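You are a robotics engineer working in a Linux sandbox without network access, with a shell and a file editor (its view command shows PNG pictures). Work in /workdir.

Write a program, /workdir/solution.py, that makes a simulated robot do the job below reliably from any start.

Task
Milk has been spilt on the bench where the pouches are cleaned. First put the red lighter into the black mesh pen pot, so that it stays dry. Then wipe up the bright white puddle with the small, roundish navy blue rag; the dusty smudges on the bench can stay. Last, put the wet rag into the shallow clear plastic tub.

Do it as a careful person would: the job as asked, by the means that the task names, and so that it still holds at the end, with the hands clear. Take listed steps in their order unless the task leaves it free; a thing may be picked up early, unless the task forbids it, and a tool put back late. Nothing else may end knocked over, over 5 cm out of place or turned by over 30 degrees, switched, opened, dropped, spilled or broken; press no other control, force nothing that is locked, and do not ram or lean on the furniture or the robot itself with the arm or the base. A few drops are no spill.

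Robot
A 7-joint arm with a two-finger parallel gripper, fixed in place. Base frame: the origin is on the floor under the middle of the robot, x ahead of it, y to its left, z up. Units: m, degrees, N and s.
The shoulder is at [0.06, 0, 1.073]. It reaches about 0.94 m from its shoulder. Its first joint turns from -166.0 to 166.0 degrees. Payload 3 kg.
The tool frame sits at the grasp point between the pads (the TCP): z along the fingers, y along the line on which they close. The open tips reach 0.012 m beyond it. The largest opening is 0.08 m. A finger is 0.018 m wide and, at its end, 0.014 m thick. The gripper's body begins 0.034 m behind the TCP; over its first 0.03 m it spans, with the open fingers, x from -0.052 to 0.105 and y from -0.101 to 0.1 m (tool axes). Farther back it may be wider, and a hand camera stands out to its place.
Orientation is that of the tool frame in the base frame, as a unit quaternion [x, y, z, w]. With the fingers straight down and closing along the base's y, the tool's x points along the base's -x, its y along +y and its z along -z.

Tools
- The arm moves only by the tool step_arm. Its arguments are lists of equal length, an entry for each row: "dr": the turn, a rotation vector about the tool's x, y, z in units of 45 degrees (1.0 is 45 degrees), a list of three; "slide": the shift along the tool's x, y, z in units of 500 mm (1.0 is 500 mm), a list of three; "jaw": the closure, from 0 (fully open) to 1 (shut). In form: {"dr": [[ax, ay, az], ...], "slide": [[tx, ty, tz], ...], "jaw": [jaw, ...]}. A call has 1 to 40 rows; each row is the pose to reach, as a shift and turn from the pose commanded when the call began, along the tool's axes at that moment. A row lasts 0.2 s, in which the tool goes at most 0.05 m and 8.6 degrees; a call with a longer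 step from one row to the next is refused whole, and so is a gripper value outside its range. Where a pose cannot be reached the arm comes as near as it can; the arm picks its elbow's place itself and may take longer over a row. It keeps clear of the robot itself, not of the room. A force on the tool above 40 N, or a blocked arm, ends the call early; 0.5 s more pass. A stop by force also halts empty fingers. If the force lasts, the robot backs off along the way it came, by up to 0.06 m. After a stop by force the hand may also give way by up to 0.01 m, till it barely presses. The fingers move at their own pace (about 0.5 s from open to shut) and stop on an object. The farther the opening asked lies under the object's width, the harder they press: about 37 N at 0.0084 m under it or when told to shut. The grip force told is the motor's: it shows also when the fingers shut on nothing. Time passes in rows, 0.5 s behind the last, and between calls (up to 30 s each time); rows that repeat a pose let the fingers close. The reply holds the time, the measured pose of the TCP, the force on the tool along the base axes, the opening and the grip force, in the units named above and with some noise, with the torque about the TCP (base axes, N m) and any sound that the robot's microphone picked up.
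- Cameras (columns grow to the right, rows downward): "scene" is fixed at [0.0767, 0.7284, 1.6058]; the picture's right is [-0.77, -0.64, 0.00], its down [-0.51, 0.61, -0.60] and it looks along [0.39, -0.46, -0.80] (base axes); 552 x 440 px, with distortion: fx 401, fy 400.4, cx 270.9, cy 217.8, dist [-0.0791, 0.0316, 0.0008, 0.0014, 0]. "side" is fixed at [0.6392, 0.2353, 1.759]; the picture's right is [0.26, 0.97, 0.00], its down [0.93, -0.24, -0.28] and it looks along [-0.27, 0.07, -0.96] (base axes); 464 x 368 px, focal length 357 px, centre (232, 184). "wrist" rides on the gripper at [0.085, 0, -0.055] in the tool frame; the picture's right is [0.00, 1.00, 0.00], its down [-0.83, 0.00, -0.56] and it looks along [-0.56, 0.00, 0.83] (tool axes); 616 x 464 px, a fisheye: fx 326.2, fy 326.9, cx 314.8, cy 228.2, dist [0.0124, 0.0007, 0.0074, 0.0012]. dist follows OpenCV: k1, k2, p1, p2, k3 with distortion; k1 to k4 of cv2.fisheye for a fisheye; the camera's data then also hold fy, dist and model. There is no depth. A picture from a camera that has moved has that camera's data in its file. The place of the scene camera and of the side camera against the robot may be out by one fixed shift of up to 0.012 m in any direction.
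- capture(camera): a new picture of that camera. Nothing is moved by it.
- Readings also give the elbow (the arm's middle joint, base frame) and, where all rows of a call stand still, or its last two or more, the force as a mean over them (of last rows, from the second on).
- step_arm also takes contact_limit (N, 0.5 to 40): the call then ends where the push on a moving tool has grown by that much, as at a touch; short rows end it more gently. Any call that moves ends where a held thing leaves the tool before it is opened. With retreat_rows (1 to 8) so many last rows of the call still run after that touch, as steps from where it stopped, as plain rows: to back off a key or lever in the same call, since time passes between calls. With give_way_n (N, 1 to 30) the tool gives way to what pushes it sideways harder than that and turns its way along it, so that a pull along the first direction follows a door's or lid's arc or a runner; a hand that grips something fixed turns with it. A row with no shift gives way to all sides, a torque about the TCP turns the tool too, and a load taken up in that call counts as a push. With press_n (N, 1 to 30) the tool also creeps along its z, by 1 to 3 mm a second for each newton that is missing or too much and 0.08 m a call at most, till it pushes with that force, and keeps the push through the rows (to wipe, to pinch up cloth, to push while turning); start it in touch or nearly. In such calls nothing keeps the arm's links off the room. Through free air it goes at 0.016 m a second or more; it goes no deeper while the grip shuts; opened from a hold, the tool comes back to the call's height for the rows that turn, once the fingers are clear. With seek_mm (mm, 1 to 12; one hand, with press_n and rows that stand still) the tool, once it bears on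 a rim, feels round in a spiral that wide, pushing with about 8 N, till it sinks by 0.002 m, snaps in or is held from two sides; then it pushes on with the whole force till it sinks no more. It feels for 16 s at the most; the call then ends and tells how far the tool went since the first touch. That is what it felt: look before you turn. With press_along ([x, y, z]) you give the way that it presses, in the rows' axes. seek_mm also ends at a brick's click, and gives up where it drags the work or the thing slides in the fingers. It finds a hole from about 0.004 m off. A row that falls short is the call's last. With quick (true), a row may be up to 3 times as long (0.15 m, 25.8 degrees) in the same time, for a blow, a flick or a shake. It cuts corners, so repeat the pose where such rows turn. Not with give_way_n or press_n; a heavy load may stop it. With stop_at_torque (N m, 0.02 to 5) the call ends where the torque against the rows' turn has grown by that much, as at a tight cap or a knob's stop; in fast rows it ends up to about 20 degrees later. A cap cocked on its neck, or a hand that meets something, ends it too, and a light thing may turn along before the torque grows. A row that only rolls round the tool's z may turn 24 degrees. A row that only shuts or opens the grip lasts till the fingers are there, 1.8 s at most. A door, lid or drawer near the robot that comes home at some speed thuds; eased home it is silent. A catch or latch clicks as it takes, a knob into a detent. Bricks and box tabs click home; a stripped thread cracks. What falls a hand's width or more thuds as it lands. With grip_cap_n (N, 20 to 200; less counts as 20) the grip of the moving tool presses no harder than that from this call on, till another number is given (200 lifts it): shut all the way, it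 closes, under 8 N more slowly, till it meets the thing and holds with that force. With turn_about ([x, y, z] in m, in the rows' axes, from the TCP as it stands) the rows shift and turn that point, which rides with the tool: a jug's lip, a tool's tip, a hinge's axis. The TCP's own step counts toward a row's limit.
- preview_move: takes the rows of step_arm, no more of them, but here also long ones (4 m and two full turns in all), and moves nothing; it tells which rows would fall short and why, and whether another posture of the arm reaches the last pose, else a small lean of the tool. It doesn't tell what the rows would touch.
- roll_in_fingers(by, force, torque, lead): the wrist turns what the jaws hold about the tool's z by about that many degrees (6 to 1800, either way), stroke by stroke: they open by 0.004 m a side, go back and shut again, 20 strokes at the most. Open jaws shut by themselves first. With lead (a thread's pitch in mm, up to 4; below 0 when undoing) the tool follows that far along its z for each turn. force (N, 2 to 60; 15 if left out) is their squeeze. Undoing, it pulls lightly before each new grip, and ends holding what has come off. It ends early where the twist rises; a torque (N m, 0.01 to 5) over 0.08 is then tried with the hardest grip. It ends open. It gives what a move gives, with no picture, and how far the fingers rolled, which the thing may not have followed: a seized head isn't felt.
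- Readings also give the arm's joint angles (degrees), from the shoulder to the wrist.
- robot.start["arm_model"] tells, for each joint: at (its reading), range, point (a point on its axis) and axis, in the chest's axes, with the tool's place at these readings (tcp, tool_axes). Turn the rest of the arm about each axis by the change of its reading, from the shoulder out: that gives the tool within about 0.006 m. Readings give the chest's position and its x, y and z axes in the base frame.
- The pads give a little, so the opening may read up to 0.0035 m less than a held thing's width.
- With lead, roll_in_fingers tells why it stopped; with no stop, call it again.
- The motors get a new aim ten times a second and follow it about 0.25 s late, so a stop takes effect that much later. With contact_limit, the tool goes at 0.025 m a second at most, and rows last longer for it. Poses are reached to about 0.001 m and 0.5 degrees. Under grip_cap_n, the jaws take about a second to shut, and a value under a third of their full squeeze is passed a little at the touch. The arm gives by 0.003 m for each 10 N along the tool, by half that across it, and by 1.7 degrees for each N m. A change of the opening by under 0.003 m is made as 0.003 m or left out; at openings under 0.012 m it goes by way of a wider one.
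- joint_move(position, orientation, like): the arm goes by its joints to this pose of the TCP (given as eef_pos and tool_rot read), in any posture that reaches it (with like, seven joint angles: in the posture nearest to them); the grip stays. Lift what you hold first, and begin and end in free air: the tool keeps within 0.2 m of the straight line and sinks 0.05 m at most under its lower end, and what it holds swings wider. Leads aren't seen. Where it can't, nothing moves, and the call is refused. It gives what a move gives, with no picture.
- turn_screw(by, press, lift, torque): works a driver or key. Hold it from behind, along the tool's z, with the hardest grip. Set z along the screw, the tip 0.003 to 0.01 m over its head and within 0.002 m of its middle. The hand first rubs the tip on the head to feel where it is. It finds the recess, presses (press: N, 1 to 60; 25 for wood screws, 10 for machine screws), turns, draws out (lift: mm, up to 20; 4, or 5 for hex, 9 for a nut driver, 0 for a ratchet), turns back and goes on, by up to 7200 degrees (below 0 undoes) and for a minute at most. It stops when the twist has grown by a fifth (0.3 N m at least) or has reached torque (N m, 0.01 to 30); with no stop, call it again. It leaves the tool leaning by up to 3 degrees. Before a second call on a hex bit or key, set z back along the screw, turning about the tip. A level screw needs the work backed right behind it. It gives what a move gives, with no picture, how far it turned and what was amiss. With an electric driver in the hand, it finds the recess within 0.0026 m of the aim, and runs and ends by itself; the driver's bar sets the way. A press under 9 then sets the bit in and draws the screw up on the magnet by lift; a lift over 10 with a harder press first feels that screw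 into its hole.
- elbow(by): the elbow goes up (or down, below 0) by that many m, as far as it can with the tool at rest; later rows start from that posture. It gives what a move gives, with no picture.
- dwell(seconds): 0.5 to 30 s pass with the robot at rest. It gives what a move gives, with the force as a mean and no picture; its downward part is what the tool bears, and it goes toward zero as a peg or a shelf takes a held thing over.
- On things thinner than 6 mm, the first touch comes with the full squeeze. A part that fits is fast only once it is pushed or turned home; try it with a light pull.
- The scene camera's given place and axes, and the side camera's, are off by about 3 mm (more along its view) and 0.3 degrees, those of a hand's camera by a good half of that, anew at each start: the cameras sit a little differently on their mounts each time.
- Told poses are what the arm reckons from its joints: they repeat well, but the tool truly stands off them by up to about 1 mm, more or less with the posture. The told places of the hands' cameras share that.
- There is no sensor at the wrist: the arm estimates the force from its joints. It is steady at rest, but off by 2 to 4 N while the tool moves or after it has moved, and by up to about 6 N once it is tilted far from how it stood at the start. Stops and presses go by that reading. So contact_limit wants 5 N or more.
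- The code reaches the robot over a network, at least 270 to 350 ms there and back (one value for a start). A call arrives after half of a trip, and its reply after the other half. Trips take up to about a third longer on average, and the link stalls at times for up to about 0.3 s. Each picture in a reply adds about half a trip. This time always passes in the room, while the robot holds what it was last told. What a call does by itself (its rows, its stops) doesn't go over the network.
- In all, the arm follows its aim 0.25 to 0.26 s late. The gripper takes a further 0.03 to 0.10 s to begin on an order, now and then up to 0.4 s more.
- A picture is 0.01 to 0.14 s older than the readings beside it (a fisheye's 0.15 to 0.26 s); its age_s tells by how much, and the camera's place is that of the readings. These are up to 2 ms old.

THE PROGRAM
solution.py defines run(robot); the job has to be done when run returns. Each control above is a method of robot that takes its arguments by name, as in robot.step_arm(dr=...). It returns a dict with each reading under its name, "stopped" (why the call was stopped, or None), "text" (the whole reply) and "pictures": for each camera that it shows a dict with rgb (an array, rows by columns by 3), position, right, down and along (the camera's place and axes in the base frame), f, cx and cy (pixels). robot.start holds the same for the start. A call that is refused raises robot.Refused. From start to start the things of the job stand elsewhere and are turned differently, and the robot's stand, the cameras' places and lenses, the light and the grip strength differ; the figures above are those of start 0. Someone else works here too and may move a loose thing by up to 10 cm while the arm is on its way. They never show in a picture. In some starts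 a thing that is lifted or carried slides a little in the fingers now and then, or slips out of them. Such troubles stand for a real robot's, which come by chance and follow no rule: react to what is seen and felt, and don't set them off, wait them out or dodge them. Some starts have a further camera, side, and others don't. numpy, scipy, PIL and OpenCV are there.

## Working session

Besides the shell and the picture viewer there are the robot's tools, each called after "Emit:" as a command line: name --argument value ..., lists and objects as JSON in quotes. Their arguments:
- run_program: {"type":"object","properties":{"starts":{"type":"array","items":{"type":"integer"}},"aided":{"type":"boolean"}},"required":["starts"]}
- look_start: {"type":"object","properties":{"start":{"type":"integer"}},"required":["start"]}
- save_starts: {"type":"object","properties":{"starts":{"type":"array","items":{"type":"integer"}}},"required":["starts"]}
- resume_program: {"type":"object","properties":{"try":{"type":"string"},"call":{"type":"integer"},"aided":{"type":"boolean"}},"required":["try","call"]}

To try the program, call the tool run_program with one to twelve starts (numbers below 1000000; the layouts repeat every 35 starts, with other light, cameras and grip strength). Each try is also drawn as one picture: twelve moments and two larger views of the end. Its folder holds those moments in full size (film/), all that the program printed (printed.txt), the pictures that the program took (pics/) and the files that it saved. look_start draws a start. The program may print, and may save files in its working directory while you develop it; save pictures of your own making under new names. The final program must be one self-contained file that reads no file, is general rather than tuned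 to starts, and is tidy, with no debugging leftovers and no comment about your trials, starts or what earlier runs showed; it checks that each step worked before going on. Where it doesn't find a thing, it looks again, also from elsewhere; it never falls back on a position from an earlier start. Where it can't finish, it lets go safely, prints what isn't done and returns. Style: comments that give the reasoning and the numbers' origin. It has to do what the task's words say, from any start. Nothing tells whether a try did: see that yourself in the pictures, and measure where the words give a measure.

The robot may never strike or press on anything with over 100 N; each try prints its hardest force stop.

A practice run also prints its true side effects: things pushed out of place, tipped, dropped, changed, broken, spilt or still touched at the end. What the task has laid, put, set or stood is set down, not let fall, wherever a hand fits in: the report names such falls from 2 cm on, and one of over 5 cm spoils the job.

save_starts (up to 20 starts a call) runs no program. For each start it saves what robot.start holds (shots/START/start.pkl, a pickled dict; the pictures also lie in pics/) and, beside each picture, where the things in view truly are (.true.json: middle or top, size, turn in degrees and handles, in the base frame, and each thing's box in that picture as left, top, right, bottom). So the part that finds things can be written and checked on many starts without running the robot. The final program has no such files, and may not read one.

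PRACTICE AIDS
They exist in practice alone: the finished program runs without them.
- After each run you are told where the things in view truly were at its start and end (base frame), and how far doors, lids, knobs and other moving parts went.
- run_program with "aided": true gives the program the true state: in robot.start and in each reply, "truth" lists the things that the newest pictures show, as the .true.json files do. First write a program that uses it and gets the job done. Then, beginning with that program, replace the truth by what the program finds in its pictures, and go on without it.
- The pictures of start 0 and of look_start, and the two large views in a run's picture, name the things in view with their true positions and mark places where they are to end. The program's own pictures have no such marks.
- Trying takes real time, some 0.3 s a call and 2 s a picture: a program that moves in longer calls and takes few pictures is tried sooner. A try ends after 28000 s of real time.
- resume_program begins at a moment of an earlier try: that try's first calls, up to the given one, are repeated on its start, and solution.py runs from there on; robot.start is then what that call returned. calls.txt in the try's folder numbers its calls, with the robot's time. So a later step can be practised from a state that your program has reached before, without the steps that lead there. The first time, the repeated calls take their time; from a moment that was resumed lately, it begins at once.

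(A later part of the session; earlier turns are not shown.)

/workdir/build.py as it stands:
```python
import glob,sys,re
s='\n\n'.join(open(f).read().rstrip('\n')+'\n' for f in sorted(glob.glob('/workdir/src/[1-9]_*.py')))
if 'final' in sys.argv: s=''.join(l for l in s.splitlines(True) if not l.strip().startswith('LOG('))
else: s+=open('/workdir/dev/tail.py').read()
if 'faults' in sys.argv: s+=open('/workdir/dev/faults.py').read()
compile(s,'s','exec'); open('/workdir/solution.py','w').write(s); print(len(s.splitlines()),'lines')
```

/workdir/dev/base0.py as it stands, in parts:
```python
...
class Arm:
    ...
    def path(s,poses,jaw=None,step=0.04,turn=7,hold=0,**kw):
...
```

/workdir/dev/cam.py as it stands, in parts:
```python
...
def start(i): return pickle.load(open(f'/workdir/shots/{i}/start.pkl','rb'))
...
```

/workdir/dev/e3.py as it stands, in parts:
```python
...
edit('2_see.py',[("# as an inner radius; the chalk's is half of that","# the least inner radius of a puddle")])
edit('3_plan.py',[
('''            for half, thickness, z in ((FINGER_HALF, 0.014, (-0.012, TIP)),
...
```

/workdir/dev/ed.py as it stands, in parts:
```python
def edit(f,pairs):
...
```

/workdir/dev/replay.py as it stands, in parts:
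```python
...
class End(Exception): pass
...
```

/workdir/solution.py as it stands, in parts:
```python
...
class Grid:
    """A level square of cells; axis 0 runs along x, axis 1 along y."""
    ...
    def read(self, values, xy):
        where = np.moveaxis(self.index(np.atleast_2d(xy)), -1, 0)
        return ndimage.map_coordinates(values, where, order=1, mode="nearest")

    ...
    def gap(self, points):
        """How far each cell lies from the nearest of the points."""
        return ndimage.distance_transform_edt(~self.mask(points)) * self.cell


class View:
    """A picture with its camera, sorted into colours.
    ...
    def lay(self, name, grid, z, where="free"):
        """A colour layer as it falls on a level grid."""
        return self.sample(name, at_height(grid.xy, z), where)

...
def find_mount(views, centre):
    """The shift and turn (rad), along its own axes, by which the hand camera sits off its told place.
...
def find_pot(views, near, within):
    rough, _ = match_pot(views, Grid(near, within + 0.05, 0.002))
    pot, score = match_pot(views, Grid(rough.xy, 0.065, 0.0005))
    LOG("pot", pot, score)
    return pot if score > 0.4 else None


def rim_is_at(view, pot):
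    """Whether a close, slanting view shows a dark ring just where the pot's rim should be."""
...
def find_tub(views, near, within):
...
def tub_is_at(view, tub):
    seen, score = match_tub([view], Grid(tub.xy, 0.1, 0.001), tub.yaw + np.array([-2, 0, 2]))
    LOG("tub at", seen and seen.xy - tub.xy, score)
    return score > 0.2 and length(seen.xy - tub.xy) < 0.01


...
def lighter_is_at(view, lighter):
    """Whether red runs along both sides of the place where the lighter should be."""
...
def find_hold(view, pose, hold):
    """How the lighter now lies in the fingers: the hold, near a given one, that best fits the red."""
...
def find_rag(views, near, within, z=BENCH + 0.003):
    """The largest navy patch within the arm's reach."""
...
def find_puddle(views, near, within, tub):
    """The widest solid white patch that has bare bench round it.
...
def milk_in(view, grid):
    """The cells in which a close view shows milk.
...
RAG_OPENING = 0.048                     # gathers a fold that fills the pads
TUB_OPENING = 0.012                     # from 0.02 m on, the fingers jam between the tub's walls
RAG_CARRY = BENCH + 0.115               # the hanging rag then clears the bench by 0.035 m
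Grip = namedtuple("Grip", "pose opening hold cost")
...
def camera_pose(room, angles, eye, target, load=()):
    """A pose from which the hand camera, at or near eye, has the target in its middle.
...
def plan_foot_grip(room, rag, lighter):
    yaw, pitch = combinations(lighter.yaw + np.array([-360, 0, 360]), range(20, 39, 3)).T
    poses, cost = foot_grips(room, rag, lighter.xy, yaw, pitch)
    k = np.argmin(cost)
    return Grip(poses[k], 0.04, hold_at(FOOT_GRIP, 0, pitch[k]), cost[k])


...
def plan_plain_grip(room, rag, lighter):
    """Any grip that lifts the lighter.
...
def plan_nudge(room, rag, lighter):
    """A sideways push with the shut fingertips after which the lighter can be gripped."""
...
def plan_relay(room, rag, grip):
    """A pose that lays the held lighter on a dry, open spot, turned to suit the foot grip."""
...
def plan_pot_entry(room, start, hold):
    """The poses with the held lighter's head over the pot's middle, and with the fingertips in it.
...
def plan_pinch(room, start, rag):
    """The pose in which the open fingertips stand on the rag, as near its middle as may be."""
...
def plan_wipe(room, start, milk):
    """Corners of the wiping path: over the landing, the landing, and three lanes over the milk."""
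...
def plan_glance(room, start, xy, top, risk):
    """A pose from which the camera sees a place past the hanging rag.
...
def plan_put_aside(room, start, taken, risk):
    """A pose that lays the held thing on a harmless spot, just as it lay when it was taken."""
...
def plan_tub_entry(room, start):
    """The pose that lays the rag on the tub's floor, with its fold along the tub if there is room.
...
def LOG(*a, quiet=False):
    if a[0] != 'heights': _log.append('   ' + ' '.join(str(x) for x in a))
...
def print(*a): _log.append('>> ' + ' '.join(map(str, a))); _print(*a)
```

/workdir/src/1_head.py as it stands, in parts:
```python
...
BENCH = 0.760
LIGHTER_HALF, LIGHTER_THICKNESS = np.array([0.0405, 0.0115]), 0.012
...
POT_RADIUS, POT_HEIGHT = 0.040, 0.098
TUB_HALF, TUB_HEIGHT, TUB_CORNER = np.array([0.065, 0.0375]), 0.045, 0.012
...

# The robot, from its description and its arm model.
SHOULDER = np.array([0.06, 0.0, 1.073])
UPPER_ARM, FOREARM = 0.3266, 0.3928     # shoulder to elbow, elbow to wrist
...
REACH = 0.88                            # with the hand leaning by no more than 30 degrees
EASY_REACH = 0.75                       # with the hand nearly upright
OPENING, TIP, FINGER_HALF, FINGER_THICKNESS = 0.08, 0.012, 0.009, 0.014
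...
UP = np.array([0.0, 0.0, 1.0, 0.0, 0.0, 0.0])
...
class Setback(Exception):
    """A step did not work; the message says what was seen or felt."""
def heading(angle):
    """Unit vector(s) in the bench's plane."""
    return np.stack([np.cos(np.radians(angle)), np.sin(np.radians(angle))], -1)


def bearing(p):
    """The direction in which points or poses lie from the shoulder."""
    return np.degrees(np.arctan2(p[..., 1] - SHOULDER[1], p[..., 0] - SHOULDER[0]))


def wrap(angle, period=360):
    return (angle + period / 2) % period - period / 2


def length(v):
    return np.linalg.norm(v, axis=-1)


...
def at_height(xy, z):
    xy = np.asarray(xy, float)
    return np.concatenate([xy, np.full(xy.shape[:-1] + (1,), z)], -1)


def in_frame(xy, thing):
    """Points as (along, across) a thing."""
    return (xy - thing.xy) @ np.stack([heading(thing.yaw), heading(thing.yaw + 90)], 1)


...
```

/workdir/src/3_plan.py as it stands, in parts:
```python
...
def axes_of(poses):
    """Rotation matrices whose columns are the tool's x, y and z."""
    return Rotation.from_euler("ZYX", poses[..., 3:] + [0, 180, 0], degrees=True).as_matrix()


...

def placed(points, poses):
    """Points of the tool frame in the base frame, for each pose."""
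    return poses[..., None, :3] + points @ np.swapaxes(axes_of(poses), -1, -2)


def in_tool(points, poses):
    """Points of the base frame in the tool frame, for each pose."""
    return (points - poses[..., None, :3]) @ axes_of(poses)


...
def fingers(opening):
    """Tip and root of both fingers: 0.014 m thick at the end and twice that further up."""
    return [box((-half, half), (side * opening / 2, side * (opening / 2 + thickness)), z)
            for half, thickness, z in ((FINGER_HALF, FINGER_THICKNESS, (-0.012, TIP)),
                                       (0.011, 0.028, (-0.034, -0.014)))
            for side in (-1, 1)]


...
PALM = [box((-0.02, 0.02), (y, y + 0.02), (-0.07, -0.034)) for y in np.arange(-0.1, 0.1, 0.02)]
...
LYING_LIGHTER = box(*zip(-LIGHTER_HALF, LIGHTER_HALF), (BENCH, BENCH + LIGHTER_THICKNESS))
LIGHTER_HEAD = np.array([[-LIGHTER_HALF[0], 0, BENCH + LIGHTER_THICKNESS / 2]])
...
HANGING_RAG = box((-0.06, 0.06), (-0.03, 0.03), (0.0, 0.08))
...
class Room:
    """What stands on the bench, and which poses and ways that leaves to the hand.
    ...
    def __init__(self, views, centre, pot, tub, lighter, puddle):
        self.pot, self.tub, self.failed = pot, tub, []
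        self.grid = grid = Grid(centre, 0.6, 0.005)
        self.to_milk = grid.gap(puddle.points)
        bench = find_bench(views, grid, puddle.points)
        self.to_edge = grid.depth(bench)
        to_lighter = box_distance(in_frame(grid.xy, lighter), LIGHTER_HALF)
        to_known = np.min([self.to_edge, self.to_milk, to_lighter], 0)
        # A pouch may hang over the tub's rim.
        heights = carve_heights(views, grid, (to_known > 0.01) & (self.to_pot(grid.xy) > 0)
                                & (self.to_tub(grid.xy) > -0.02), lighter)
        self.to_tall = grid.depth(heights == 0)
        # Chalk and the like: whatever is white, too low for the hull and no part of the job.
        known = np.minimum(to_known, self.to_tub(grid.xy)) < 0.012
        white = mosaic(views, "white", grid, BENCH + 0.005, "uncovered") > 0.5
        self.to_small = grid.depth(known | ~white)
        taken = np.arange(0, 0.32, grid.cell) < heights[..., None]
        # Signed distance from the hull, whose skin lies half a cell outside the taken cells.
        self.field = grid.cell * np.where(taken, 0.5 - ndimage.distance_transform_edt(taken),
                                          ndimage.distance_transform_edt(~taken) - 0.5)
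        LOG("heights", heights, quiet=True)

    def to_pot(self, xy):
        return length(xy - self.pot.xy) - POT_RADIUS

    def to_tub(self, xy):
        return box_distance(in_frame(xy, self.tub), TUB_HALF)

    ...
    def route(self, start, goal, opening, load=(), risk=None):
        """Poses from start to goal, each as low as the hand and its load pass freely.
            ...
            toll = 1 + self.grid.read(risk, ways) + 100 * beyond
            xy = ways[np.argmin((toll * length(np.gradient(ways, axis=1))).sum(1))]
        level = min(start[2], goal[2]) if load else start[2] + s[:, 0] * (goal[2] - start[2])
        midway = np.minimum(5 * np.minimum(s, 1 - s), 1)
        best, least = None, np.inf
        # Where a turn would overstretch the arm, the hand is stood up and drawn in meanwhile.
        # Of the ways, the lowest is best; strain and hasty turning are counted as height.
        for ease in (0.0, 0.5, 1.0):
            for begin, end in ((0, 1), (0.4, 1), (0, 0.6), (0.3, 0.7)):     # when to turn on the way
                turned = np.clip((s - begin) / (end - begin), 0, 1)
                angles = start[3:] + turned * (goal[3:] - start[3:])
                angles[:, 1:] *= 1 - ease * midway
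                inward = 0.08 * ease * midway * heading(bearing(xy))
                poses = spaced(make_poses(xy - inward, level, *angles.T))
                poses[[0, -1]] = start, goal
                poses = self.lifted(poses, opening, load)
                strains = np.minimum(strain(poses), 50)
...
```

```bash
cd /workdir && sed -i 's/(0.3, 0.7)):     # when to turn on the way/(0.3, 0.7)):     # when to turn/' src/3_plan.py && cat > src/5_job.py <<'EOF'
# ---------------------------------------------------------------------------- the arm

# Lengths of a row of 0.2 s. The robot allows 0.05 m and 8.6 degrees; near things and with a
# load, rows are shorter, since the arm runs on for 0.25 s after a stop.
HIGH_STEP, EMPTY_STEP, LADEN_STEP, CLOSE_STEP, TOUCH_STEP = 0.045, 0.04, 0.03, 0.015, 0.005
TURN_STEP = 7
# The force reading is off by up to 4 N, so nothing lighter than this tells of a touch.
TOUCH_FORCE, WIPE_FORCE = 6, 5


class Arm:
    """Moves the tool through poses given in the base frame."""

    def __init__(self, robot):
        self.robot, self.opening = robot, OPENING
        self._note(robot.start)

    def _note(self, reply):
        position, self.width = np.array(reply["eef_pos"], float), reply["grip_width"]
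        upturned = Rotation.from_quat(reply["tool_rot"]) * Rotation.from_rotvec([0, np.pi, 0])
        yaw, pitch, roll = upturned.as_euler("ZYX", degrees=True)
        about = bearing(position) - reply["joint angles"][6]    # tells the yaw's whole turns
        self.pose = np.array([*position, about + wrap(yaw - about), pitch, -roll])
        return reply["stopped"]

    def unfold(self, pose):
        """Goes by the joints into the plain elbow-up posture, which later moves then keep."""
        like = np.array([bearing(pose), 15, 0, 95, 0, 70, bearing(pose) - pose[3]])
        orientation = Rotation.from_matrix(axes_of(pose)).as_quat()
        try:
            self._note(self.robot.joint_move(position=pose[:3].tolist(), like=like.tolist(),
                                             orientation=orientation.tolist()))
        except self.robot.Refused:
            self.follow([pose], HIGH_STEP)

    def follow(self, poses, step, **options):
        """Goes through the poses in rows of at most step m; returns why it stopped, if it did."""
        rows, pressing = [self.pose], "press_n" in options
        for pose in poses:
            change, turn = pose - rows[-1], axes_of(rows[-1]).T @ axes_of(pose)
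            angle = max(np.degrees(Rotation.from_matrix(turn).magnitude()), length(change[3:]))
            count = max(length(change[:3]) / step, angle / TURN_STEP)
            rows += list(np.linspace(rows[-1], pose, int(count) + 2)[1:])
        # A call takes 40 rows, in the tool's axes and in units of 45 degrees and 0.5 m.
        for first in range(1, len(rows), 40):
            part, axes = np.array(rows[first:first + 40]), axes_of(self.pose)
            if pressing:
                options["press_along"] = (-axes[2]).tolist()    # straight down
            turns = Rotation.from_matrix(axes.T @ axes_of(part)).as_rotvec()
            stopped = self._note(self.robot.step_arm(
                dr=(np.degrees(turns) / 45).tolist(),
                slide=((part[:, :3] - self.pose[:3]) @ axes / 0.5).tolist(),
                jaw=[float(1 - self.opening / OPENING)] * len(part), **options))
            if stopped:
                return stopped
            # A row that is out of reach ends the call too. Pressing changes the height.
            error = self.pose - part[-1]
            if length(error[:2 if pressing else 3]) > 0.008 or length(wrap(error[3:])) > 3:
                return "it fell short"
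        return None

    def feel_down(self, pose):
        """Goes down gently to a pose, or until the hand touches; returns how far it stayed above.

        The joints' friction can pass for a touch, so a stop only counts if it comes again
        at the same height.
        """
        before = np.inf
        while (self.follow([pose], TOUCH_STEP, contact_limit=TOUCH_FORCE)
               and pose[2] + 0.002 < self.pose[2] < before - 0.003):
            before = self.pose[2]
        return self.pose[2] - pose[2]

    def rise(self, z):
        if z > self.pose[2] + 0.002:
            self.follow([raised_to(self.pose, z)], CLOSE_STEP)

    def stay(self, rows, **options):
        self.follow([self.pose] * rows, CLOSE_STEP, **options)

    def jaws(self, opening, rows=3, **options):
        """With the 0.5 s behind them, three rows cover the fingers' late start and their way."""
        self.opening = min(opening, OPENING)
        self.stay(rows, **options)


# ---------------------------------------------------------------------------- the job

SURVEY_EYE = BENCH + 0.39       # the hand and its load then pass over all that is 0.2 m tall
CLOSE_EYE = BENCH + 0.26        # a pixel is then 0.8 mm on the bench


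class Job:
    """The steps of the job. Each can be begun again from wherever a setback left things."""

    def __init__(self, robot):
        self.robot, self.arm = robot, Arm(robot)
        self.room = self.lighter = self.rag = self.puddle = None
        self.tint, self.mount = None, np.zeros(6)   # the hand camera's colour cast and offset
        self.held = self.grip = None                # what is in the fingers, and how it was taken
        self.carry = RAG_CARRY                      # the height at which the held rag hangs free
        self.milk, self.passes = None, 0            # what is still to be wiped; the wipes so far
        self.lost = {}          # the things whose places are in doubt, and where to look first
        self.doubted = {}       # where a close look last failed to show each of them
        self.centre = self.first_guess()
        # Turns of the survey from one try to the next, which take it further to either side.
        self.detours = iter([12, -24, 60, -100, 150])

    # Looking.

    def first_guess(self):
        """The middle of the work: the rag if a start picture shows it, else where they look."""
        views = [View(picture) for picture in self.robot.start["pictures"].values()]
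        for view in views:
            rag = find_rag([view], SHOULDER[:2], REACH)
            if rag is not None:
                return rag.xy
        eye, along = views[0].eye, views[0].axes[2]
        aim = eye + along * (BENCH - eye[2]) / along[2]
        return SHOULDER[:2] + EASY_REACH * heading(bearing(aim))

    def picture(self):
        picture = self.robot.capture(camera="wrist")["pictures"]["wrist"]
        hand = [placed(part, self.arm.pose) for part in fingers(self.arm.width) + PALM]
        return View(picture, self.tint, hand, self.mount)

    def look_at(self, xy, top=BENCH):
        """A picture of a place: from straight above, or past the rag if that is held."""
        arm, room = self.arm, self.room
        if self.held == "rag":
            self.travel(plan_glance(room, arm.pose, xy, top, self.risk()))
        else:
            self.travel(camera_pose(room, arm.pose[3:], at_height(xy, CLOSE_EYE), xy, self.load()))
        if not self.held and arm.opening < OPENING:
            arm.jaws(OPENING, 1)    # so that the fingers hide less
        return self.picture()

    def scan(self):
        """Seven overlapping views in two rows; the far row looks down the pouches' fronts."""
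        arm, way, far = self.arm, bearing(self.centre), length(self.centre - SHOULDER[:2])
        turns = np.array([22, 0, -22, -24, -8, 8, 24]) * (1 if bearing(arm.pose) > way else -1)
        views = []
        for turn, out in zip(turns, [-0.2] * 3 + [0.03] * 4):
            eye, target = (SHOULDER[:2] + (far + more) * heading(way + turn)
                           for more in (out, out / 2 - 0.03))
            # The camera only gets as far as the second row on the hand's outer side.
            angles = [way + turn + (120 if out > 0 else 15), 30, 0]
            pose = camera_pose(None, angles, at_height(eye, SURVEY_EYE), target)
            if views:
                arm.follow([pose], HIGH_STEP)
            else:
                arm.rise(pose[2])
                arm.unfold(pose)
            views.append(self.picture())
        return views

    def survey(self):
        """Finds the things of the job and maps what stands round them."""
        arm, centre, views = self.arm, self.centre, self.scan()
        self.mount += find_mount(views, centre)
        views = [View(view.picture, None, view.hand, self.mount) for view in views]
        for _ in range(3):
            pot, tub, lighter, rag = (find(views, centre, SURVEYED)
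                                      for find in (find_pot, find_tub, find_lighter, find_rag))
            # What every view shows at a slant of over 25 degrees gets one from above as well.
            remote = [thing.xy for thing in (pot, tub, lighter)
                      if thing and min(length(view.eye[:2] - thing.xy) for view in views) > 0.18]
            for xy in remote:
                pose = camera_pose(None, arm.pose[3:], at_height(xy, SURVEY_EYE), xy)
                arm.follow([pose], HIGH_STEP)
                views.append(self.picture())
            if not remote:
                break
        puddle = tub and find_puddle(views, centre, SURVEYED, tub)
        for name, thing in dict(pot=pot, tub=tub, lighter=lighter, rag=rag, puddle=puddle).items():
            if thing is None:
                way = bearing(centre) + next(self.detours, 0)
                self.centre = SHOULDER[:2] + EASY_REACH * heading(way)
                raise Setback(f"did not see the {name}")
        self.lighter, self.rag, self.puddle, self.milk = lighter, rag, puddle, puddle.points
        self.room = Room(views, centre, pot, tub, lighter, puddle)
        # Close-ups show too little bench to tell its colour from.
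        self.tint = np.median([view.tint for view in views], 0)

    def search(self, name, find, top=BENCH):
        """Looks for a lost thing where it last was, then from both sides, then everywhere."""
        near = self.lost[name]
        for aim in [near, *(near + 0.08 * heading(bearing(near) + np.array([100, -100])))]:
            thing = find([self.look_at(aim, top)], near, 2 * MOVED)
            if thing:
                break
        else:
            thing = find(self.scan(), self.centre, SURVEYED)
        if not thing:
            raise Setback(f"did not see the {name}")
        if length(thing.xy - aim) > 0.04:       # the middle of the picture measures best
            thing = find([self.look_at(thing.xy, top)], thing.xy, 0.05) or thing
        del self.lost[name]
        return thing

    def missing(self, name, thing):
        self.lost[name] = thing.xy
        return Setback(f"the {name} is not to be seen where it was")

    def expect(self, name, thing, seen):
        """Stops short of going down if the last look does not show a thing in its place.

        That look is cramped by the hand. Once a search with a clear view has found the
        thing in that very place again, it is the search that counts.
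        """
        if not seen and length(thing.xy - self.doubted.get(name, np.inf)) > 0.008:
            self.doubted[name] = thing.xy
            raise self.missing(name, thing)

    def mind_pot(self, view):
        """Stops short of going down if the picture shows that the pot has been moved."""
        pot = find_pot([view], self.room.pot.xy, MOVED + 0.02)
        if pot and 0.015 < length(pot.xy - self.room.pot.xy) < MOVED + 0.01:
            self.room.pot = pot
            raise self.missing("pot", pot)

    def locate_pot(self):
        if "pot" in self.lost:
            self.room.pot = self.search("pot", find_pot)

    # Moving.

    def load(self):
        """What the fingers hold, as points of the tool frame."""
        if self.held == "lighter":
            return [in_tool(LYING_LIGHTER, self.grip.hold)]
        return [HANGING_RAG] if self.held else []

    def risk(self):
        """How bad each place on the bench is for the held thing to be carried over or left at.

        Worst are a fall off the bench and whatever would wet the lighter. A thing may
        come to rest about its own length, 0.08 m, from where it lands.
        """
        room, xy = self.room, self.room.grid.xy
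        hazards = [(room.to_edge, 20), (room.to_tall, 5), (room.to_small, 5)]
        if self.held == "lighter":
            hazards += [(room.to_milk, 20), (room.to_tub(xy), 5)]
        else:
            hazards += [(room.to_pot(xy), 20)]
        return sum(weight * np.clip(1 - gap / 0.08, 0, 1) for gap, weight in hazards)

    def check_hold(self):
        """Notices when the fingers have come together to under half of what they should hold."""
        if self.held and self.arm.width < {"lighter": 0.006, "rag": 0.001}[self.held]:
            name, self.held = self.held, None
            self.lost[name] = self.arm.pose[:2]
            raise Setback(f"the {name} is not in the fingers")

    def move(self, poses, step):
        """A move that has to arrive. If it does not, poses like its goal are shunned after that."""
        stopped = self.arm.follow(poses, step)
        self.check_hold()
        if stopped:
            self.room.failed.append(poses[-1])
            self.lost["pot"] = self.room.pot.xy     # it may have been put in the way
            self.arm.rise(BENCH + POT_HEIGHT + 0.03)
            raise Setback(f"a move ended early: {stopped}")

    def travel(self, goal):
        arm, room = self.arm, self.room
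        if self.held:
            self.move(room.route(arm.pose, goal, arm.width, self.load(), self.risk()), LADEN_STEP)
        else:
            self.move(room.route(arm.pose, goal, max(arm.width, arm.opening)), EMPTY_STEP)

    def release(self, opening, rows=3):
        self.arm.jaws(opening, rows)
        self.lost[self.held] = self.arm.pose[:2]
        self.held = None

    def set_down(self, pose):
        """Lowers the held thing to a pose, or until it touches, lets go and draws back."""
        self.travel(pose + 0.025 * UP)
        self.arm.feel_down(pose)
        self.release(LIGHTER_OPENING)
        self.arm.rise(pose[2] + 0.04)

    def put_aside(self):
        if self.held:
            self.set_down(plan_put_aside(self.room, self.arm.pose, self.grip.pose, self.risk()))

    def attempt(self, step, tries):
        """Repeats a step until it works; the last setback is passed on."""
        for _ in range(tries - 1):
            try:
                return step()
            except (Setback, self.robot.Refused) as trouble:
                print(f"{trouble}; trying again")
            with suppress(Setback):
                self.check_hold()
            self.arm.rise(BENCH + 0.05)
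        return step()

    # The lighter.

    def reach_lighter(self, pose, opening):
        """Comes over the lighter, makes sure that it is still there, and goes down to the pose."""
        self.arm.opening = opening
        self.travel(pose + 0.045 * UP)
        view = self.picture()
        self.mind_pot(view)
        self.expect("lighter", self.lighter, lighter_is_at(view, self.lighter))
        self.lost["lighter"] = self.lighter.xy
        self.move([pose + 0.025 * UP], CLOSE_STEP)      # clear of it even on its narrow side
        if self.arm.feel_down(pose) > LIGHTER_THICKNESS / 3:
            self.room.failed.append(pose)
            raise Setback("the hand met something on its way down to the lighter")

    def take_lighter(self, grip):
        self.reach_lighter(grip.pose, grip.opening)
        self.arm.jaws(0.0)
        self.held, self.grip = "lighter", grip
        self.check_hold()
        self.move([grip.pose + 0.025 * UP], 2 * TOUCH_STEP)

    def nudge_lighter(self, nudge):
        self.reach_lighter(nudge.start, 0.0)
        self.arm.follow([nudge.end], TOUCH_STEP)
        self.arm.rise(nudge.end[2] + 0.04)

    def fetch_lighter(self):
        """Takes the lighter by its foot. Where there is no room for that, it is moved first."""
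        room, rag = self.room, self.rag
        foot = plan_foot_grip(room, rag, self.lighter)
        for _ in range(3):
            LOG("foot grip", foot.pose, foot.cost)
            if foot.cost < 7:       # about that of passing 0.006 m from the hull
                break
            other = plan_plain_grip(room, rag, self.lighter)
            if other.cost > 4:
                other = min(other, plan_nudge(room, rag, self.lighter), key=lambda plan: plan.cost)
            LOG("other", other)
            if foot.cost <= other.cost + 5:     # more handling has its own risks
                break
            if isinstance(other, Grip):
                spot = plan_relay(room, rag, other)
                self.take_lighter(other)
                self.set_down(spot)
            else:
                self.nudge_lighter(other)
            self.lighter = self.search("lighter", find_lighter)
            foot = plan_foot_grip(room, rag, self.lighter)
        if not np.isfinite(foot.cost):
            self.lost["lighter"] = self.lighter.xy
            raise Setback("found no room for the hand at the lighter")
        self.take_lighter(foot)

    def come_over_pot(self):
        """Brings the lighter's head over the pot, however it has slid in the fingers on the way.

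        Returns the poses over the pot and in it.
        """
        arm, room = self.arm, self.room
        for _ in range(3):
            try:
                over, inside = plan_pot_entry(room, arm.pose, self.grip.hold)
            except Setback:
                self.put_aside()    # to be gripped anew
                raise
            LOG("entry", inside)
            self.travel(over)
            view = self.picture()
            self.expect("pot", room.pot, rim_is_at(view, room.pot))
            hold = find_hold(view, arm.pose, self.grip.hold)
            # The picture places the head to within about 0.008 m.
            if hold is None or length(in_tool(LIGHTER_HEAD, hold)
                                      - in_tool(LIGHTER_HEAD, self.grip.hold))[0] < 0.012:
                break
            self.grip = self.grip._replace(hold=hold)
        return over, inside

    def lower_into_pot(self):
        arm = self.arm
        over, inside = self.come_over_pot()
        above = arm.feel_down(inside)
        self.check_hold()
        if above > TIP:     # the fingertips have not passed the rim
            arm.follow([over], CLOSE_STEP)
            self.lost["pot"] = self.room.pot.xy
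            self.put_aside()
            raise Setback("the hand met something on its way into the pot")
        # The pads' give is 0.0035 m, so twice that frees the lighter. So wide, the fingers
        # could jam in the rim and lift the pot, and they narrow again before they leave.
        width = arm.width
        self.release(width + 0.007)
        arm.jaws(width + 0.003, 1)
        arm.rise(inside[2] + 0.06)

    def lighter_in_pot(self):
        """Whether a view from above shows red within the rim: a third of the lighter's end."""
        room = self.room
        view = self.look_at(room.pot.xy)
        pot = find_pot([view], room.pot.xy, 0.03)
        if not pot:
            raise self.missing("pot", room.pot)
        room.pot, grid = pot, Grid(pot.xy, POT_RADIUS, 0.001)
        red = (view.lay("red", grid, BENCH + POT_HEIGHT / 2) > 0.5) & (room.to_pot(grid.xy) < 0)
        LOG("red in pot", red.sum())
        return red.sum() * grid.cell ** 2 > 1e-4

    def stow_lighter(self):
        self.locate_pot()
        if not self.held:
            if "lighter" in self.lost:
                # If it left the fingers near the pot, it may be in there already.
                if self.room.to_pot(self.lost["lighter"]) < 0.07 and self.lighter_in_pot():
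                    return
                self.lighter = self.search("lighter", find_lighter)
            self.fetch_lighter()
        self.lower_into_pot()
        if not self.lighter_in_pot():
            raise Setback("the lighter is not to be seen in the pot")

    # The rag.

    def take_rag(self):
        """Stands the open fingertips on the rag and gathers a fold between them."""
        arm = self.arm
        self.locate_pot()
        if "rag" in self.lost:
            self.rag = self.search("rag", find_rag)
        pose = plan_pinch(self.room, arm.pose, self.rag)
        arm.opening = RAG_OPENING
        self.travel(pose + 0.07 * UP)       # from there, the picture holds the whole rag
        view = self.picture()
        self.mind_pot(view)
        seen = find_rag([view], self.rag.xy, MOVED + 0.02)
        LOG("rag", self.rag.xy, seen and seen.xy, pose)
        self.expect("rag", self.rag, seen and length(seen.xy - self.rag.xy) < 0.02)
        self.lost["rag"] = self.rag.xy
        self.move([pose + 0.015 * UP], CLOSE_STEP)
        arm.feel_down(pose + 0.003 * UP)
        arm.stay(5, press_n=TOUCH_FORCE)
        arm.jaws(0.0, 2, press_n=TOUCH_FORCE)
        self.held, self.grip = "rag", Grip(pose, RAG_OPENING, None, 0.0)
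        self.carry = RAG_CARRY + length(pose[:2] - self.rag.xy)     # off its middle, it hangs lower
        arm.rise(self.carry)
        self.check_hold()

    def milk_left(self):
        """The largest remnant and those near it, if any. The rag may have pushed some outwards."""
        room, grid = self.room, Grid(self.puddle.xy, 0.12, 0.001)
        spare = room.grid.read(np.min([room.to_edge, room.to_tall, room.to_small], 0), grid.xy)
        spare = np.min([spare, room.to_pot(grid.xy), room.to_tub(grid.xy)], 0)
        wiped = (spare > 0.015) & (grid.gap(self.puddle.points) < 0.06)
        milk = milk_in(self.look_at(self.puddle.xy), grid) & wiped
        LOG("milk", milk.sum())
        # Drops count from 2 mm across. A speck under 7 mm that outlasts four wipes is no milk.
        blobs = grid.blobs(milk, 4e-6 if self.passes < 4 else 4e-5)
        if not blobs:
            return None
        return grid.xy[np.any(blobs, 0) & (grid.gap(grid.xy[blobs[0]]) < 0.05)]

    def wipe(self):
        arm = self.arm
        if not self.held:
            self.take_rag()
        over, landing, *lanes = plan_wipe(self.room, arm.pose, self.milk)
        self.travel(raised_to(over, self.carry))
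        arm.follow([landing + 0.007 * UP], CLOSE_STEP)
        arm.stay(5, press_n=WIPE_FORCE)
        lanes = [raised_to(pose, arm.pose[2]) for pose in lanes]
        stopped = arm.follow(lanes, CLOSE_STEP, press_n=WIPE_FORCE)
        self.passes += 1
        arm.rise(self.carry)
        self.check_hold()
        left = self.milk_left()
        if left is not None:
            self.milk = left
            raise Setback("some milk is left" + (f" ({stopped})" if stopped else ""))

    def rag_in_tub(self):
        """Whether a view from above shows nine tenths of the rag within the tub's rim."""
        room = self.room
        view = self.look_at(room.tub.xy)
        if not tub_is_at(view, room.tub):
            room.tub = find_tub([view], room.tub.xy, MOVED + 0.02) or room.tub
        rag = find_rag([view], room.tub.xy, MOVED + 0.02, BENCH + TUB_HEIGHT)
        LOG("in tub", rag and (np.mean(room.to_tub(rag.points) < 0.004), room.to_tub(rag.points).max()))
        return rag is not None and np.mean(room.to_tub(rag.points) < 0.004) > 0.9

    def stow_rag(self):
        arm, room = self.arm, self.room
        if not self.held:
            # If it left the fingers near the tub, it may be in there already.
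            if room.to_tub(self.lost.get("rag", self.rag.xy)) < 0.07 and self.rag_in_tub():
                return
            self.take_rag()
        if "tub" in self.lost:
            room.tub = self.search("tub", find_tub, BENCH + TUB_HEIGHT)
        entry = plan_tub_entry(room, arm.pose)
        LOG("tub entry", entry, in_frame(entry[:2], room.tub), wrap(entry[3] - room.tub.yaw, 180))
        self.travel(raised_to(entry, self.carry + TUB_HEIGHT - 0.015))      # 0.02 m over the rim
        self.expect("tub", room.tub, tub_is_at(self.picture(), room.tub))
        arm.follow([entry + 0.04 * UP], CLOSE_STEP)
        arm.feel_down(entry)
        self.release(TUB_OPENING, 1)
        # Above the rim there is room to open further and shed a fold that clings.
        arm.rise(BENCH + TUB_HEIGHT + 0.004)
        arm.jaws(0.028, 1)
        arm.rise(RAG_CARRY)
        if not self.rag_in_tub():
            raise Setback("the rag does not lie within the tub")

    def let_go(self):
        """Leaves the hand empty and above all that stands on the bench."""
        with suppress(Setback, self.robot.Refused):
            self.attempt(self.put_aside, 3)
        if self.held:       # no way leads to a better spot, so it is lowered where it is
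            self.arm.feel_down(raised_to(self.arm.pose, self.grip.pose[2]))
            self.release(LIGHTER_OPENING)
        self.arm.rise(BENCH + 0.25)


def run(robot):
    job = Job(robot)
    # Each step with the number of tries that it gets; one mishap can use up two of them.
    steps = [("finding the things", job.survey, 6),
             ("putting the lighter into the pot", job.stow_lighter, 8),
             ("wiping up the milk", job.wipe, 8),
             ("putting the rag into the tub", job.stow_rag, 6)]
    for k, (_, step, tries) in enumerate(steps):
        try:
            job.attempt(step, tries)
        except Exception as trouble:    # whatever it is, the hand must still let go safely
            print(f"{trouble}. Not done: {', '.join(name for name, _, _ in steps[k:])}.")
            break
    else:
        print("The lighter is in the pot, the milk is wiped up and the rag is in the tub.")
    job.let_go()
EOF
cd dev && cat > e4.py <<'EOF'
from ed import edit
edit('3_plan.py',[('''def placed(points''','''def raised_to(pose, z):
    return pose + (z - pose[2]) * UP


def placed(points'''),
("Grid(centre, 0.6, 0.005)","Grid(centre, SURVEYED + 0.05, 0.005)")])
edit('1_head.py',[('''
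# The robot, from''','''MOVED = 0.1                             # how far someone else may shift a loose thing
SURVEYED = 0.55                         # how far the survey sees round the middle of the work

# The robot, from''')])
EOF
python e4.py; cd ..; python build.py final; awk 'length>100' solution.py; python -m pyflakes solution.py 2>&1 | head; cat > dev/same.py <<'EOF'
from replay import *
import os,io,contextlib
from multiprocessing import Pool
class Chk(Fake):
    def __getattr__(s,n):
        def f(**k):
            if s.i>=len(s.calls) or s.calls[s.i][0]!=n: raise End(s.i,n)
            o=s.calls[s.i][1]; s.i+=1
            for a in set(o)|set(k):
                if a=='camera': continue
                x,y=np.array(o.get(a,np.nan)),np.array(k.get(a,np.nan))
                if x.shape!=y.shape:
                    if a=='slide': s.__dict__.setdefault('d',[]).append(f'{s.i}:{len(x)}>{len(y)}'+('' if np.allclose(x[-1],y[-1],atol=2e-3) else '!'))
                elif not np.allclose(x,y,atol=2e-3): s.__dict__.setdefault('d',[]).append(f'{s.i}{a}{np.abs(x-y).max():.3f}')
            return s.calls[s.i-1][2]
        return f
def one(r):
    c=Chk(r); b=io.StringIO()
    with contextlib.redirect_stdout(b):
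        try: run(c)
        except End as e: print('END',e)
    return f"{r} {c.i}/{len(c.calls)} {c.__dict__.get('d')} {b.getvalue()[-60:].strip()}"
with Pool(2) as p:
    for l in p.imap(one,sorted(os.path.basename(p) for p in glob.glob(f'/workdir/runs/{sys.argv[1]}*'))): print(l,flush=True)
EOF
cd dev; timeout 570 python same.py 018
```

```text
1601 lines
python3.13: No module named pyflakes
018_start53 75/75 ['52:3>4', '66:7>6'] in the pot, the milk is wiped up and the rag is in the tub.
018_start54 62/62 ['32:3>4', '53:8>7'] in the pot, the milk is wiped up and the rag is in the tub.
018_start72 79/79 ['56:3>4', '70:7>6'] in the pot, the milk is wiped up and the rag is in the tub.
018_start75 69/69 ['39:3>4', '60:6>5'] in the pot, the milk is wiped up and the rag is in the tub.
018_start77 56/56 ['33:3>4', '47:8>7'] in the pot, the milk is wiped up and the rag is in the tub.
018_start80 62/62 ['39:3>4', '53:7>5'] in the pot, the milk is wiped up and the rag is in the tub.
018_start81 78/78 ['55:3>4', '69:6>5'] in the pot, the milk is wiped up and the rag is in the tub.
018_start83 63/63 ['32:3>4', '54:6>5'] in the pot, the milk is wiped up and the rag is in the tub.
018_start85 55/55 ['32:3>4', '46:6>5'] in the pot, the milk is wiped up and the rag is in the tub.
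018_start86 69/69 ['45:3>4', '60:8>7'] in the pot, the milk is wiped up and the rag is in the tub.
018_start87 73/73 ['43:3>4', '64:7>6'] in the pot, the milk is wiped up and the rag is in the tub.
018_start89 55/55 ['32:3>4', '46:8>7'] in the pot, the milk is wiped up and the rag is in the tub.
```

```bash
cd /workdir && sed -i 's/        arm.follow(\[entry + 0.04 \* UP\], CLOSE_STEP)/        arm.follow([entry + 0.04 * UP], 2 * TOUCH_STEP)     # slowly, for its ends to fold in/' src/5_job.py && python build.py final && python - <<'EOF'
import ast,collections
t=ast.parse(open('/workdir/solution.py').read())
use=collections.Counter([n.id for n in ast.walk(t) if isinstance(n,ast.Name) and isinstance(n.ctx,ast.Load)]+[n.attr for n in ast.walk(t) if isinstance(n,ast.Attribute) and isinstance(n.ctx,ast.Load)]+[n.value for n in ast.walk(t) if isinstance(n,ast.Constant) and isinstance(n.value,str)])
for n in ast.walk(t):
    nm=getattr(n,'name',None) if isinstance(n,(ast.FunctionDef,ast.ClassDef)) else n.id if isinstance(n,ast.Name) else n.attr if isinstance(n,ast.Attribute) else None
    if nm and not use[nm]: print('unused',nm,n.lineno)
    if isinstance(n,ast.FunctionDef):
        l={m.id for m in ast.walk(n) if isinstance(m,ast.Name) and isinstance(m.ctx,ast.Load)}
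        for x in [a.arg for a in n.args.args]+[m.id for m in ast.walk(n) if isinstance(m,ast.Name)]:
            if x not in l and x not in('_','self'): print('local',n.name,x)
EOF
sed -n 108,420p solution.py
```

```text
1601 lines
unused run 1586
unused __init__ 118
unused __init__ 166
unused __init__ 715
unused __init__ 1087
unused __init__ 1169
unused _ 376
unused _ 397
unused _ 542
unused _ 554
unused _ 577
unused _ 1235
unused _ 1363
unused _ 1404
unused _ 1431
unused _ 132
unused _ 1593
unused _ 455
unused _ 1597
unused _ 1597

def morph(mask, operation, radius):
    return cv2.morphologyEx(mask.astype(np.uint8), operation, disc(radius)) > 0


# ---------------------------------------------------------------------------- pictures

class Grid:
    """A level square of cells; axis 0 runs along x, axis 1 along y."""

    def __init__(self, centre, half, cell):
        ticks = np.arange(-round(half / cell), round(half / cell) + 1) * cell
        self.cell = cell
        self.xy = np.stack(np.meshgrid(centre[0] + ticks, centre[1] + ticks, indexing="ij"), -1)

    def index(self, xy):
        return (xy - self.xy[0, 0]) / self.cell

    def read(self, values, xy):
        where = np.moveaxis(self.index(np.atleast_2d(xy)), -1, 0)
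        return ndimage.map_coordinates(values, where, order=1, mode="nearest")

    def blobs(self, mask, least_area):
        """The connected parts of a mask, the largest first."""
        labels, _ = ndimage.label(mask)
        areas = np.bincount(labels.ravel())[1:] * self.cell ** 2
        return [labels == k + 1 for k in np.argsort(-areas) if areas[k] >= least_area]

    def patch(self, mask):
        return Patch(self.xy[mask].mean(0), self.xy[mask])

    def depth(self, mask):
        """How far each cell lies inside a mask."""
        return ndimage.distance_transform_edt(np.pad(mask, 1))[1:-1, 1:-1] * self.cell

    def mask(self, points):
        """The cells that hold any of the points."""
        cells = np.zeros(self.xy.shape[:2], bool)
        cells[tuple(np.clip(np.rint(self.index(points)).astype(int), 0, len(cells) - 1).T)] = True
        return cells

    def gap(self, points):
        """How far each cell lies from the nearest of the points."""
        return ndimage.distance_transform_edt(~self.mask(points)) * self.cell


class View:
    """A picture with its camera, sorted into colours.

    Colours are log ratios taken against the bench's own blue-grey, which cancels the
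    exposure and the colour cast. Against it, neutral things (tub, pot, milk) have a
    blue-to-red ratio of about -0.16, the bench 0 +- 0.04 and the brown floor -0.55. The
    limits below lie about midway between the colours that they part.

    A layer is read only where it counts: in the whole picture, where it is free of the
    hand, where it is also uncovered by cloth, or where all that shows lies flat on the bench.
    """

    def __init__(self, picture, tint=None, hand=(), mount=(0.0,) * 6):
        self.picture, self.hand = picture, hand
        told = np.array([picture["right"], picture["down"], picture["along"]], float)
        self.eye = picture["position"] + mount[:3] @ told
        self.axes = Rotation.from_rotvec(mount[3:] @ told).apply(told)
        # The 8 keeps the grain in dark pixels from passing for colour.
        logs = np.log(cv2.GaussianBlur(np.asarray(picture["rgb"], np.float32), (0, 0), 0.8) + 8)
        self.whole, self.free = self.outside([]), self.outside(hand)
        self.tint = self._bench_tint(logs[self.free]) if tint is None else tint
        logs -= self.tint
        r, g, b = np.moveaxis(logs, -1, 0)
        blue, plain = b - r, np.abs(g - (r + b) / 2) < 0.12
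        self.bench = plain & (np.abs(blue) < 0.09)
        light = logs.mean(-1)
        self.light = light - np.median(light[self.bench & self.free] if self.bench.any() else light)
        self.red = (r - g > 0.6) & (g - b < 0.3)
        self.ruddy = (r - g > 0.25) & (g - b < 0.1)
        self.navy = (b - g > 0.27) & (g - r < b - g + 0.1) & (g - r > -0.05)
        self.vivid = (np.ptp(logs, axis=-1) > 0.9) & ~self.navy
        self.white = plain & (self.light > 0.5) & (blue < -0.07) & (blue > -0.33)
        self.grey = np.interp(blue, [-0.42, -0.3, -0.13, -0.05], [0, 1, 1, 0]) * plain
        self.uncovered = self.free & ~morph(self.vivid | self.navy | self.red, cv2.MORPH_DILATE, 2)
        self.floor = (blue < -0.35) & self.uncovered
        self.flat = self.free & ~morph(self.vivid | self.floor, cv2.MORPH_OPEN, 1)
        self.pale = np.where(self.floor, np.nan, self.light - 1.5 * blue)

    def outside(self, parts):
        """The pixels that the parts (boxes given by their points) leave free, with a margin."""
        covered = np.zeros(np.shape(self.picture["rgb"])[:2], np.uint8)
        for part in parts:
            uv = self.project(part)
            uv = uv[np.isfinite(uv[:, 0])]
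            if len(uv) > 2:
                cv2.fillConvexPoly(covered, cv2.convexHull(uv.astype(np.int32)), 1)
        return ~morph(covered, cv2.MORPH_DILATE, 9)

    @staticmethod
    def _bench_tint(logs):
        """The commonest greyish colour that is not brown."""
        blue = logs[:, 2] - logs[:, 0]
        greyish = np.abs(logs[:, 1] - logs.mean(1)) < 0.1
        greyish &= np.abs(logs[:, 1] - np.log(90)) < 0.6    # neither black nor white
        counts, edges = np.histogram(blue[greyish], 60, (0.0, 0.6))
        mode = edges[np.argmax(ndimage.gaussian_filter1d(counts.astype(float), 3))] + 0.005
        chosen = logs[greyish & (np.abs(blue - mode) < 0.06)]
        if not len(chosen):
            return np.zeros(3, np.float32)
        return (chosen - chosen.mean(1, keepdims=True)).mean(0)

    def project(self, points):
        """Pixels of points in the base frame, by OpenCV's lens models; NaN out of sight."""
        c = self.picture
        x, y, z = np.moveaxis((points - self.eye) @ self.axes.T, -1, 0)
        k = c.get("dist", np.zeros(5))
        off_axis = np.arctan2(np.hypot(x, y), z)
        if c.get("model") == "fisheye":
            t = off_axis ** 2
            scale = off_axis * (1 + t * (k[0] + t * (k[1] + t * (k[2] + t * k[3]))))
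            scale = np.where(off_axis < 1.4, scale / (np.hypot(x, y) + 1e-12), np.nan)
            u, v = x * scale, y * scale
        else:
            z = np.where(off_axis < 0.9, z, np.nan)
            x, y = x / z, y / z
            t = x * x + y * y
            scale = 1 + t * (k[0] + t * (k[1] + t * k[4]))
            u = x * scale + 2 * k[2] * x * y + k[3] * (t + 2 * x * x)
            v = y * scale + 2 * k[3] * x * y + k[2] * (t + 2 * y * y)
        return np.stack([c["cx"] + c["f"] * u, c["cy"] + c.get("fy", c["f"]) * v], -1)

    def sample(self, name, points, where="free"):
        """One of the colour layers at points in the base frame; NaN where it is not seen."""
        uv = np.nan_to_num(self.project(points), nan=-9).astype(np.float32)
        layer = np.where(getattr(self, where), getattr(self, name), np.nan).astype(np.float32)
        values = cv2.remap(layer, uv[..., 0], uv[..., 1], cv2.INTER_LINEAR, borderValue=np.nan)
        return values.reshape(points.shape[:-1])

    def lay(self, name, grid, z, where="free"):
        """A colour layer as it falls on a level grid."""
        return self.sample(name, at_height(grid.xy, z), where)

    def sway(self, xy):
        """How the place of a mark on the bench changes with each of the mount's six errors."""
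        ray = at_height(xy, BENCH) - self.eye
        moves = np.vstack([self.axes, np.cross(self.axes, ray)])
        return (moves - moves[:, 2:] * ray / ray[2])[:, :2].T


def find_mount(views, centre):
    """The shift and turn (rad), in its own axes, by which the hand camera sits off its told place.

    It is found by asking that the scuffs on the bench fall on the same places from every view.
    """
    grid, patch, play = Grid(centre, 0.4, 0.001), 18, 25    # in cells
    plans = [view.lay("light", grid, BENCH, "flat") for view in views]
    # Grain is finer than the scuffs, and the arm's shadow is softer.
    plans = [cv2.GaussianBlur(plan, (5, 5), 1.2) - cv2.GaussianBlur(plan, (19, 19), 6)
             for plan in plans]
    # The errors' usual sizes, from the camera's description, hold what the views leave open.
    usual = np.array([0.002, 0.002, 0.004, *np.radians([0.2] * 3)])
    sways, shifts = [np.diag(grid.cell / usual)], [np.zeros(6)]
    for x, y in combinations(*[range(50, len(grid.xy) - 50, 30)] * 2).astype(int):
        around = [plan[x - patch - play:x + patch + play, y - patch - play:y + patch + play]
                  for plan in plans]
        seeing = [k for k, part in enumerate(around) if np.isfinite(part).all()]
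        for a, b in ((a, b) for a in seeing for b in seeing if a < b):
            likeness = cv2.matchTemplate(around[b], around[a][play:-play, play:-play],
                                         cv2.TM_CCOEFF_NORMED)
            if likeness.max() > 0.6:
                sways.append(views[a].sway(grid.xy[x, y]) - views[b].sway(grid.xy[x, y]))
                shifts.append(grid.cell * (np.argwhere(likeness == likeness.max())[0] - play))
    sways, shifts = np.vstack(sways), np.hstack(shifts)
    fit = least_squares(lambda mount: sways @ mount - shifts, np.zeros(6), x_scale=usual,
                        loss="soft_l1", f_scale=grid.cell / 2)
    return fit.x


def mean_seen(layers):
    layers = np.array(layers)
    count = np.isfinite(layers).sum(0)
    return (np.nansum(layers, 0) / np.where(count, count, np.nan)).astype(np.float32)


def mosaic(views, name, grid, z, where="free"):
    """The mean of a layer over the views. Only what truly lies at height z stays sharp."""
    return mean_seen([view.lay(name, grid, z, where) for view in views])


def outline_field(view, grid, height):
    """Arrows of length up to 1 into whatever is paler than the bench, along its outline.

    The outline of a thing with upright walls is its rim on the far side and its foot on
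    the near side. Each is laid on its own level, so that they join into the ground plan.
    """
    to_eye = np.moveaxis(view.eye[:2] - grid.xy, -1, 0)
    sides = []
    for z, facing in ((BENCH + height, 1), (LOW, -1)):
        pale = cv2.GaussianBlur(view.lay("pale", grid, z, "uncovered"), (5, 5), 0.001 / grid.cell)
        # The tub is about 0.45 paler than the bench; a quarter of that within 2 mm is an edge.
        rise = np.array(np.gradient(pale)) * max(0.002 / grid.cell, 1) / 0.11
        size = np.hypot(*rise) + 1e-9
        sides.append(rise / size * np.tanh(size) * (facing * (rise * to_eye).sum(0) > 0))
    return np.where(np.isnan(sides).all(0), np.nan, np.nansum(sides, 0))


def mean_under(layer, stencil):
    """The mean of a layer under a stencil at every place; it fades where under half is seen."""
    weights = (stencil / stencil.sum()).astype(np.float32)
    total, seen = (cv2.filter2D(a.astype(np.float32), -1, weights, borderType=cv2.BORDER_CONSTANT)
                   for a in (np.nan_to_num(layer), np.isfinite(layer)))
    return total / np.maximum(seen, 0.5)


def band(distance, low, high, cell):
    """A stencil with soft edges for low < distance < high."""
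    return np.clip(np.minimum(distance - low, high - distance) / cell + 0.5, 0, 1)


def peak(grid, score):
    """The best place within the arm's reach, and its score."""
    score = score * within_reach(grid.xy)
    best = np.unravel_index(np.argmax(score), score.shape)
    return grid.xy[best], float(score[best])


# ---------------------------------------------------------------------------- the things

def match_pot(views, grid):
    """A grey disc on the bench with a thin grey ring straight above it, at the rim's height."""
    edge = length(Grid((0, 0), 0.055, grid.cell).xy) - POT_RADIUS
    low, high = (mosaic(views, "grey", grid, z, "uncovered") for z in (LOW, RIM))
    low -= mosaic(views, "white", grid, LOW, "uncovered")

    def ring(layer, inner, outer):
        return mean_under(layer, band(edge, inner, outer, grid.cell))

    base = ring(low, -0.01, 0.001) - ring(low, 0.001, 0.009)
    rim = ring(high, -0.003, 0.0005) - (ring(high, 0.002, 0.006) + ring(high, -0.009, -0.005)) / 2
    xy, score = peak(grid, np.sqrt(np.maximum(base, 0) * np.maximum(rim, 0)))
    return Thing(xy, 0.0), score


def match_tub(views, grid, yaws):
    """A pale outline of the tub's shape that is grey, but not white, inside.

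    The clearest of its four sides is left out, since any straight edge can supply one.
    """
    field = mean_seen([outline_field(view, grid, TUB_HEIGHT) for view in views])
    grey = (mosaic(views, "grey", grid, LOW, "uncovered")
            - 0.5 * mosaic(views, "white", grid, LOW, "uncovered"))
    # The rag may well hide its floor, but a pouch cannot stand in its place.
    grey[mosaic(views, "navy", grid, LOW) > 0.9] = 0.6
    grey[mosaic(views, "vivid", grid, LOW) > 0.9] = -0.5
    best = None, 0.0
    for yaw in yaws:
        uv = in_frame(Grid((0, 0), 0.085, grid.cell).xy, Thing(0.0, yaw))
        edge = box_distance(uv, TUB_HALF, TUB_CORNER)
        line = np.exp(-(edge / max(grid.cell, 0.0015)) ** 2)
        inward = -np.array(np.gradient(edge, grid.cell))
        ways = heading(yaw + np.arange(0, 360, 90))
        sides = [mean_under(rise, line * (facing > 0.7)) for rise, facing
                 in zip(np.tensordot(ways, field, 1), np.tensordot(ways, inward, 1))]
        inside = np.clip(1.5 * mean_under(grey, edge < 0), 0, 1)
        xy, score = peak(grid, np.sort(sides, 0)[:3].mean(0) * inside)
        if score > best[1]:
            best = Thing(xy, float(yaw)), score
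    return best


def find_pot(views, near, within):
    """A coarse fit and a fine one. The see-through mesh scores about 0.6, the tub's end 0.3."""
    rough, _ = match_pot(views, Grid(near, within + 0.05, 0.002))
    pot, score = match_pot(views, Grid(rough.xy, 0.065, 0.0005))
    return pot if score > 0.4 else None


def rim_is_at(view, pot):
    """Whether a close, slanting view shows a dark ring just where the pot's rim should be."""
    grid = Grid(pot.xy, 0.075, 0.001)
    edge = length(Grid((0, 0), 0.055, grid.cell).xy) - POT_RADIUS
    light = view.lay("light", grid, RIM, "uncovered")
    # How much darker than both of its sides each narrow stripe is.
    stripes = cv2.morphologyEx(np.nan_to_num(light), cv2.MORPH_CLOSE, disc(6)) - light
    stripes = np.minimum(stripes / 0.5, 1)
    score = (mean_under(stripes, band(edge, -0.002, 0.001, grid.cell))
             - mean_under(stripes, band(edge, 0.004, 0.008, grid.cell)))
    xy, score = peak(grid, score * (length(grid.xy - pot.xy) < 0.025))
    return score > 0.3 and length(xy - pot.xy) < 0.012


def find_tub(views, near, within):
    """A coarse fit and a fine one. A fifth of a full outline will do, as the walls are clear."""
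    rough, _ = match_tub(views, Grid(near, within + 0.08, 0.003), range(0, 180, 6))
    if rough is None:
        return None
    tub, score = match_tub(views, Grid(rough.xy, 0.1, 0.001), rough.yaw + np.arange(-5, 6))
    return tub if score > 0.2 else None


def tub_is_at(view, tub):
    """Whether the tub still stands where it stood, to within the play that the fingers have."""
    seen, score = match_tub([view], Grid(tub.xy, 0.1, 0.001), tub.yaw + np.array([-2, 0, 2]))
    return score > 0.2 and length(seen.xy - tub.xy) < 0.01


def likeness_to_head(view, end):
    """How much one end of the lighter's body looks like its head.

    A black key and a metal hood lie side by side beyond that end, and the pale label stops
    short of it.
    """
    def light(along, across):
        xy = end.xy + combinations(along, across) @ heading(np.array([end.yaw, end.yaw + 90]))
        return np.nan_to_num(view.sample("light", at_height(xy, BENCH + LIGHTER_THICKNESS))).mean()

    key, hood = sorted(light([0.037, 0.04, 0.043], [side * 0.004, side * 0.007])
```

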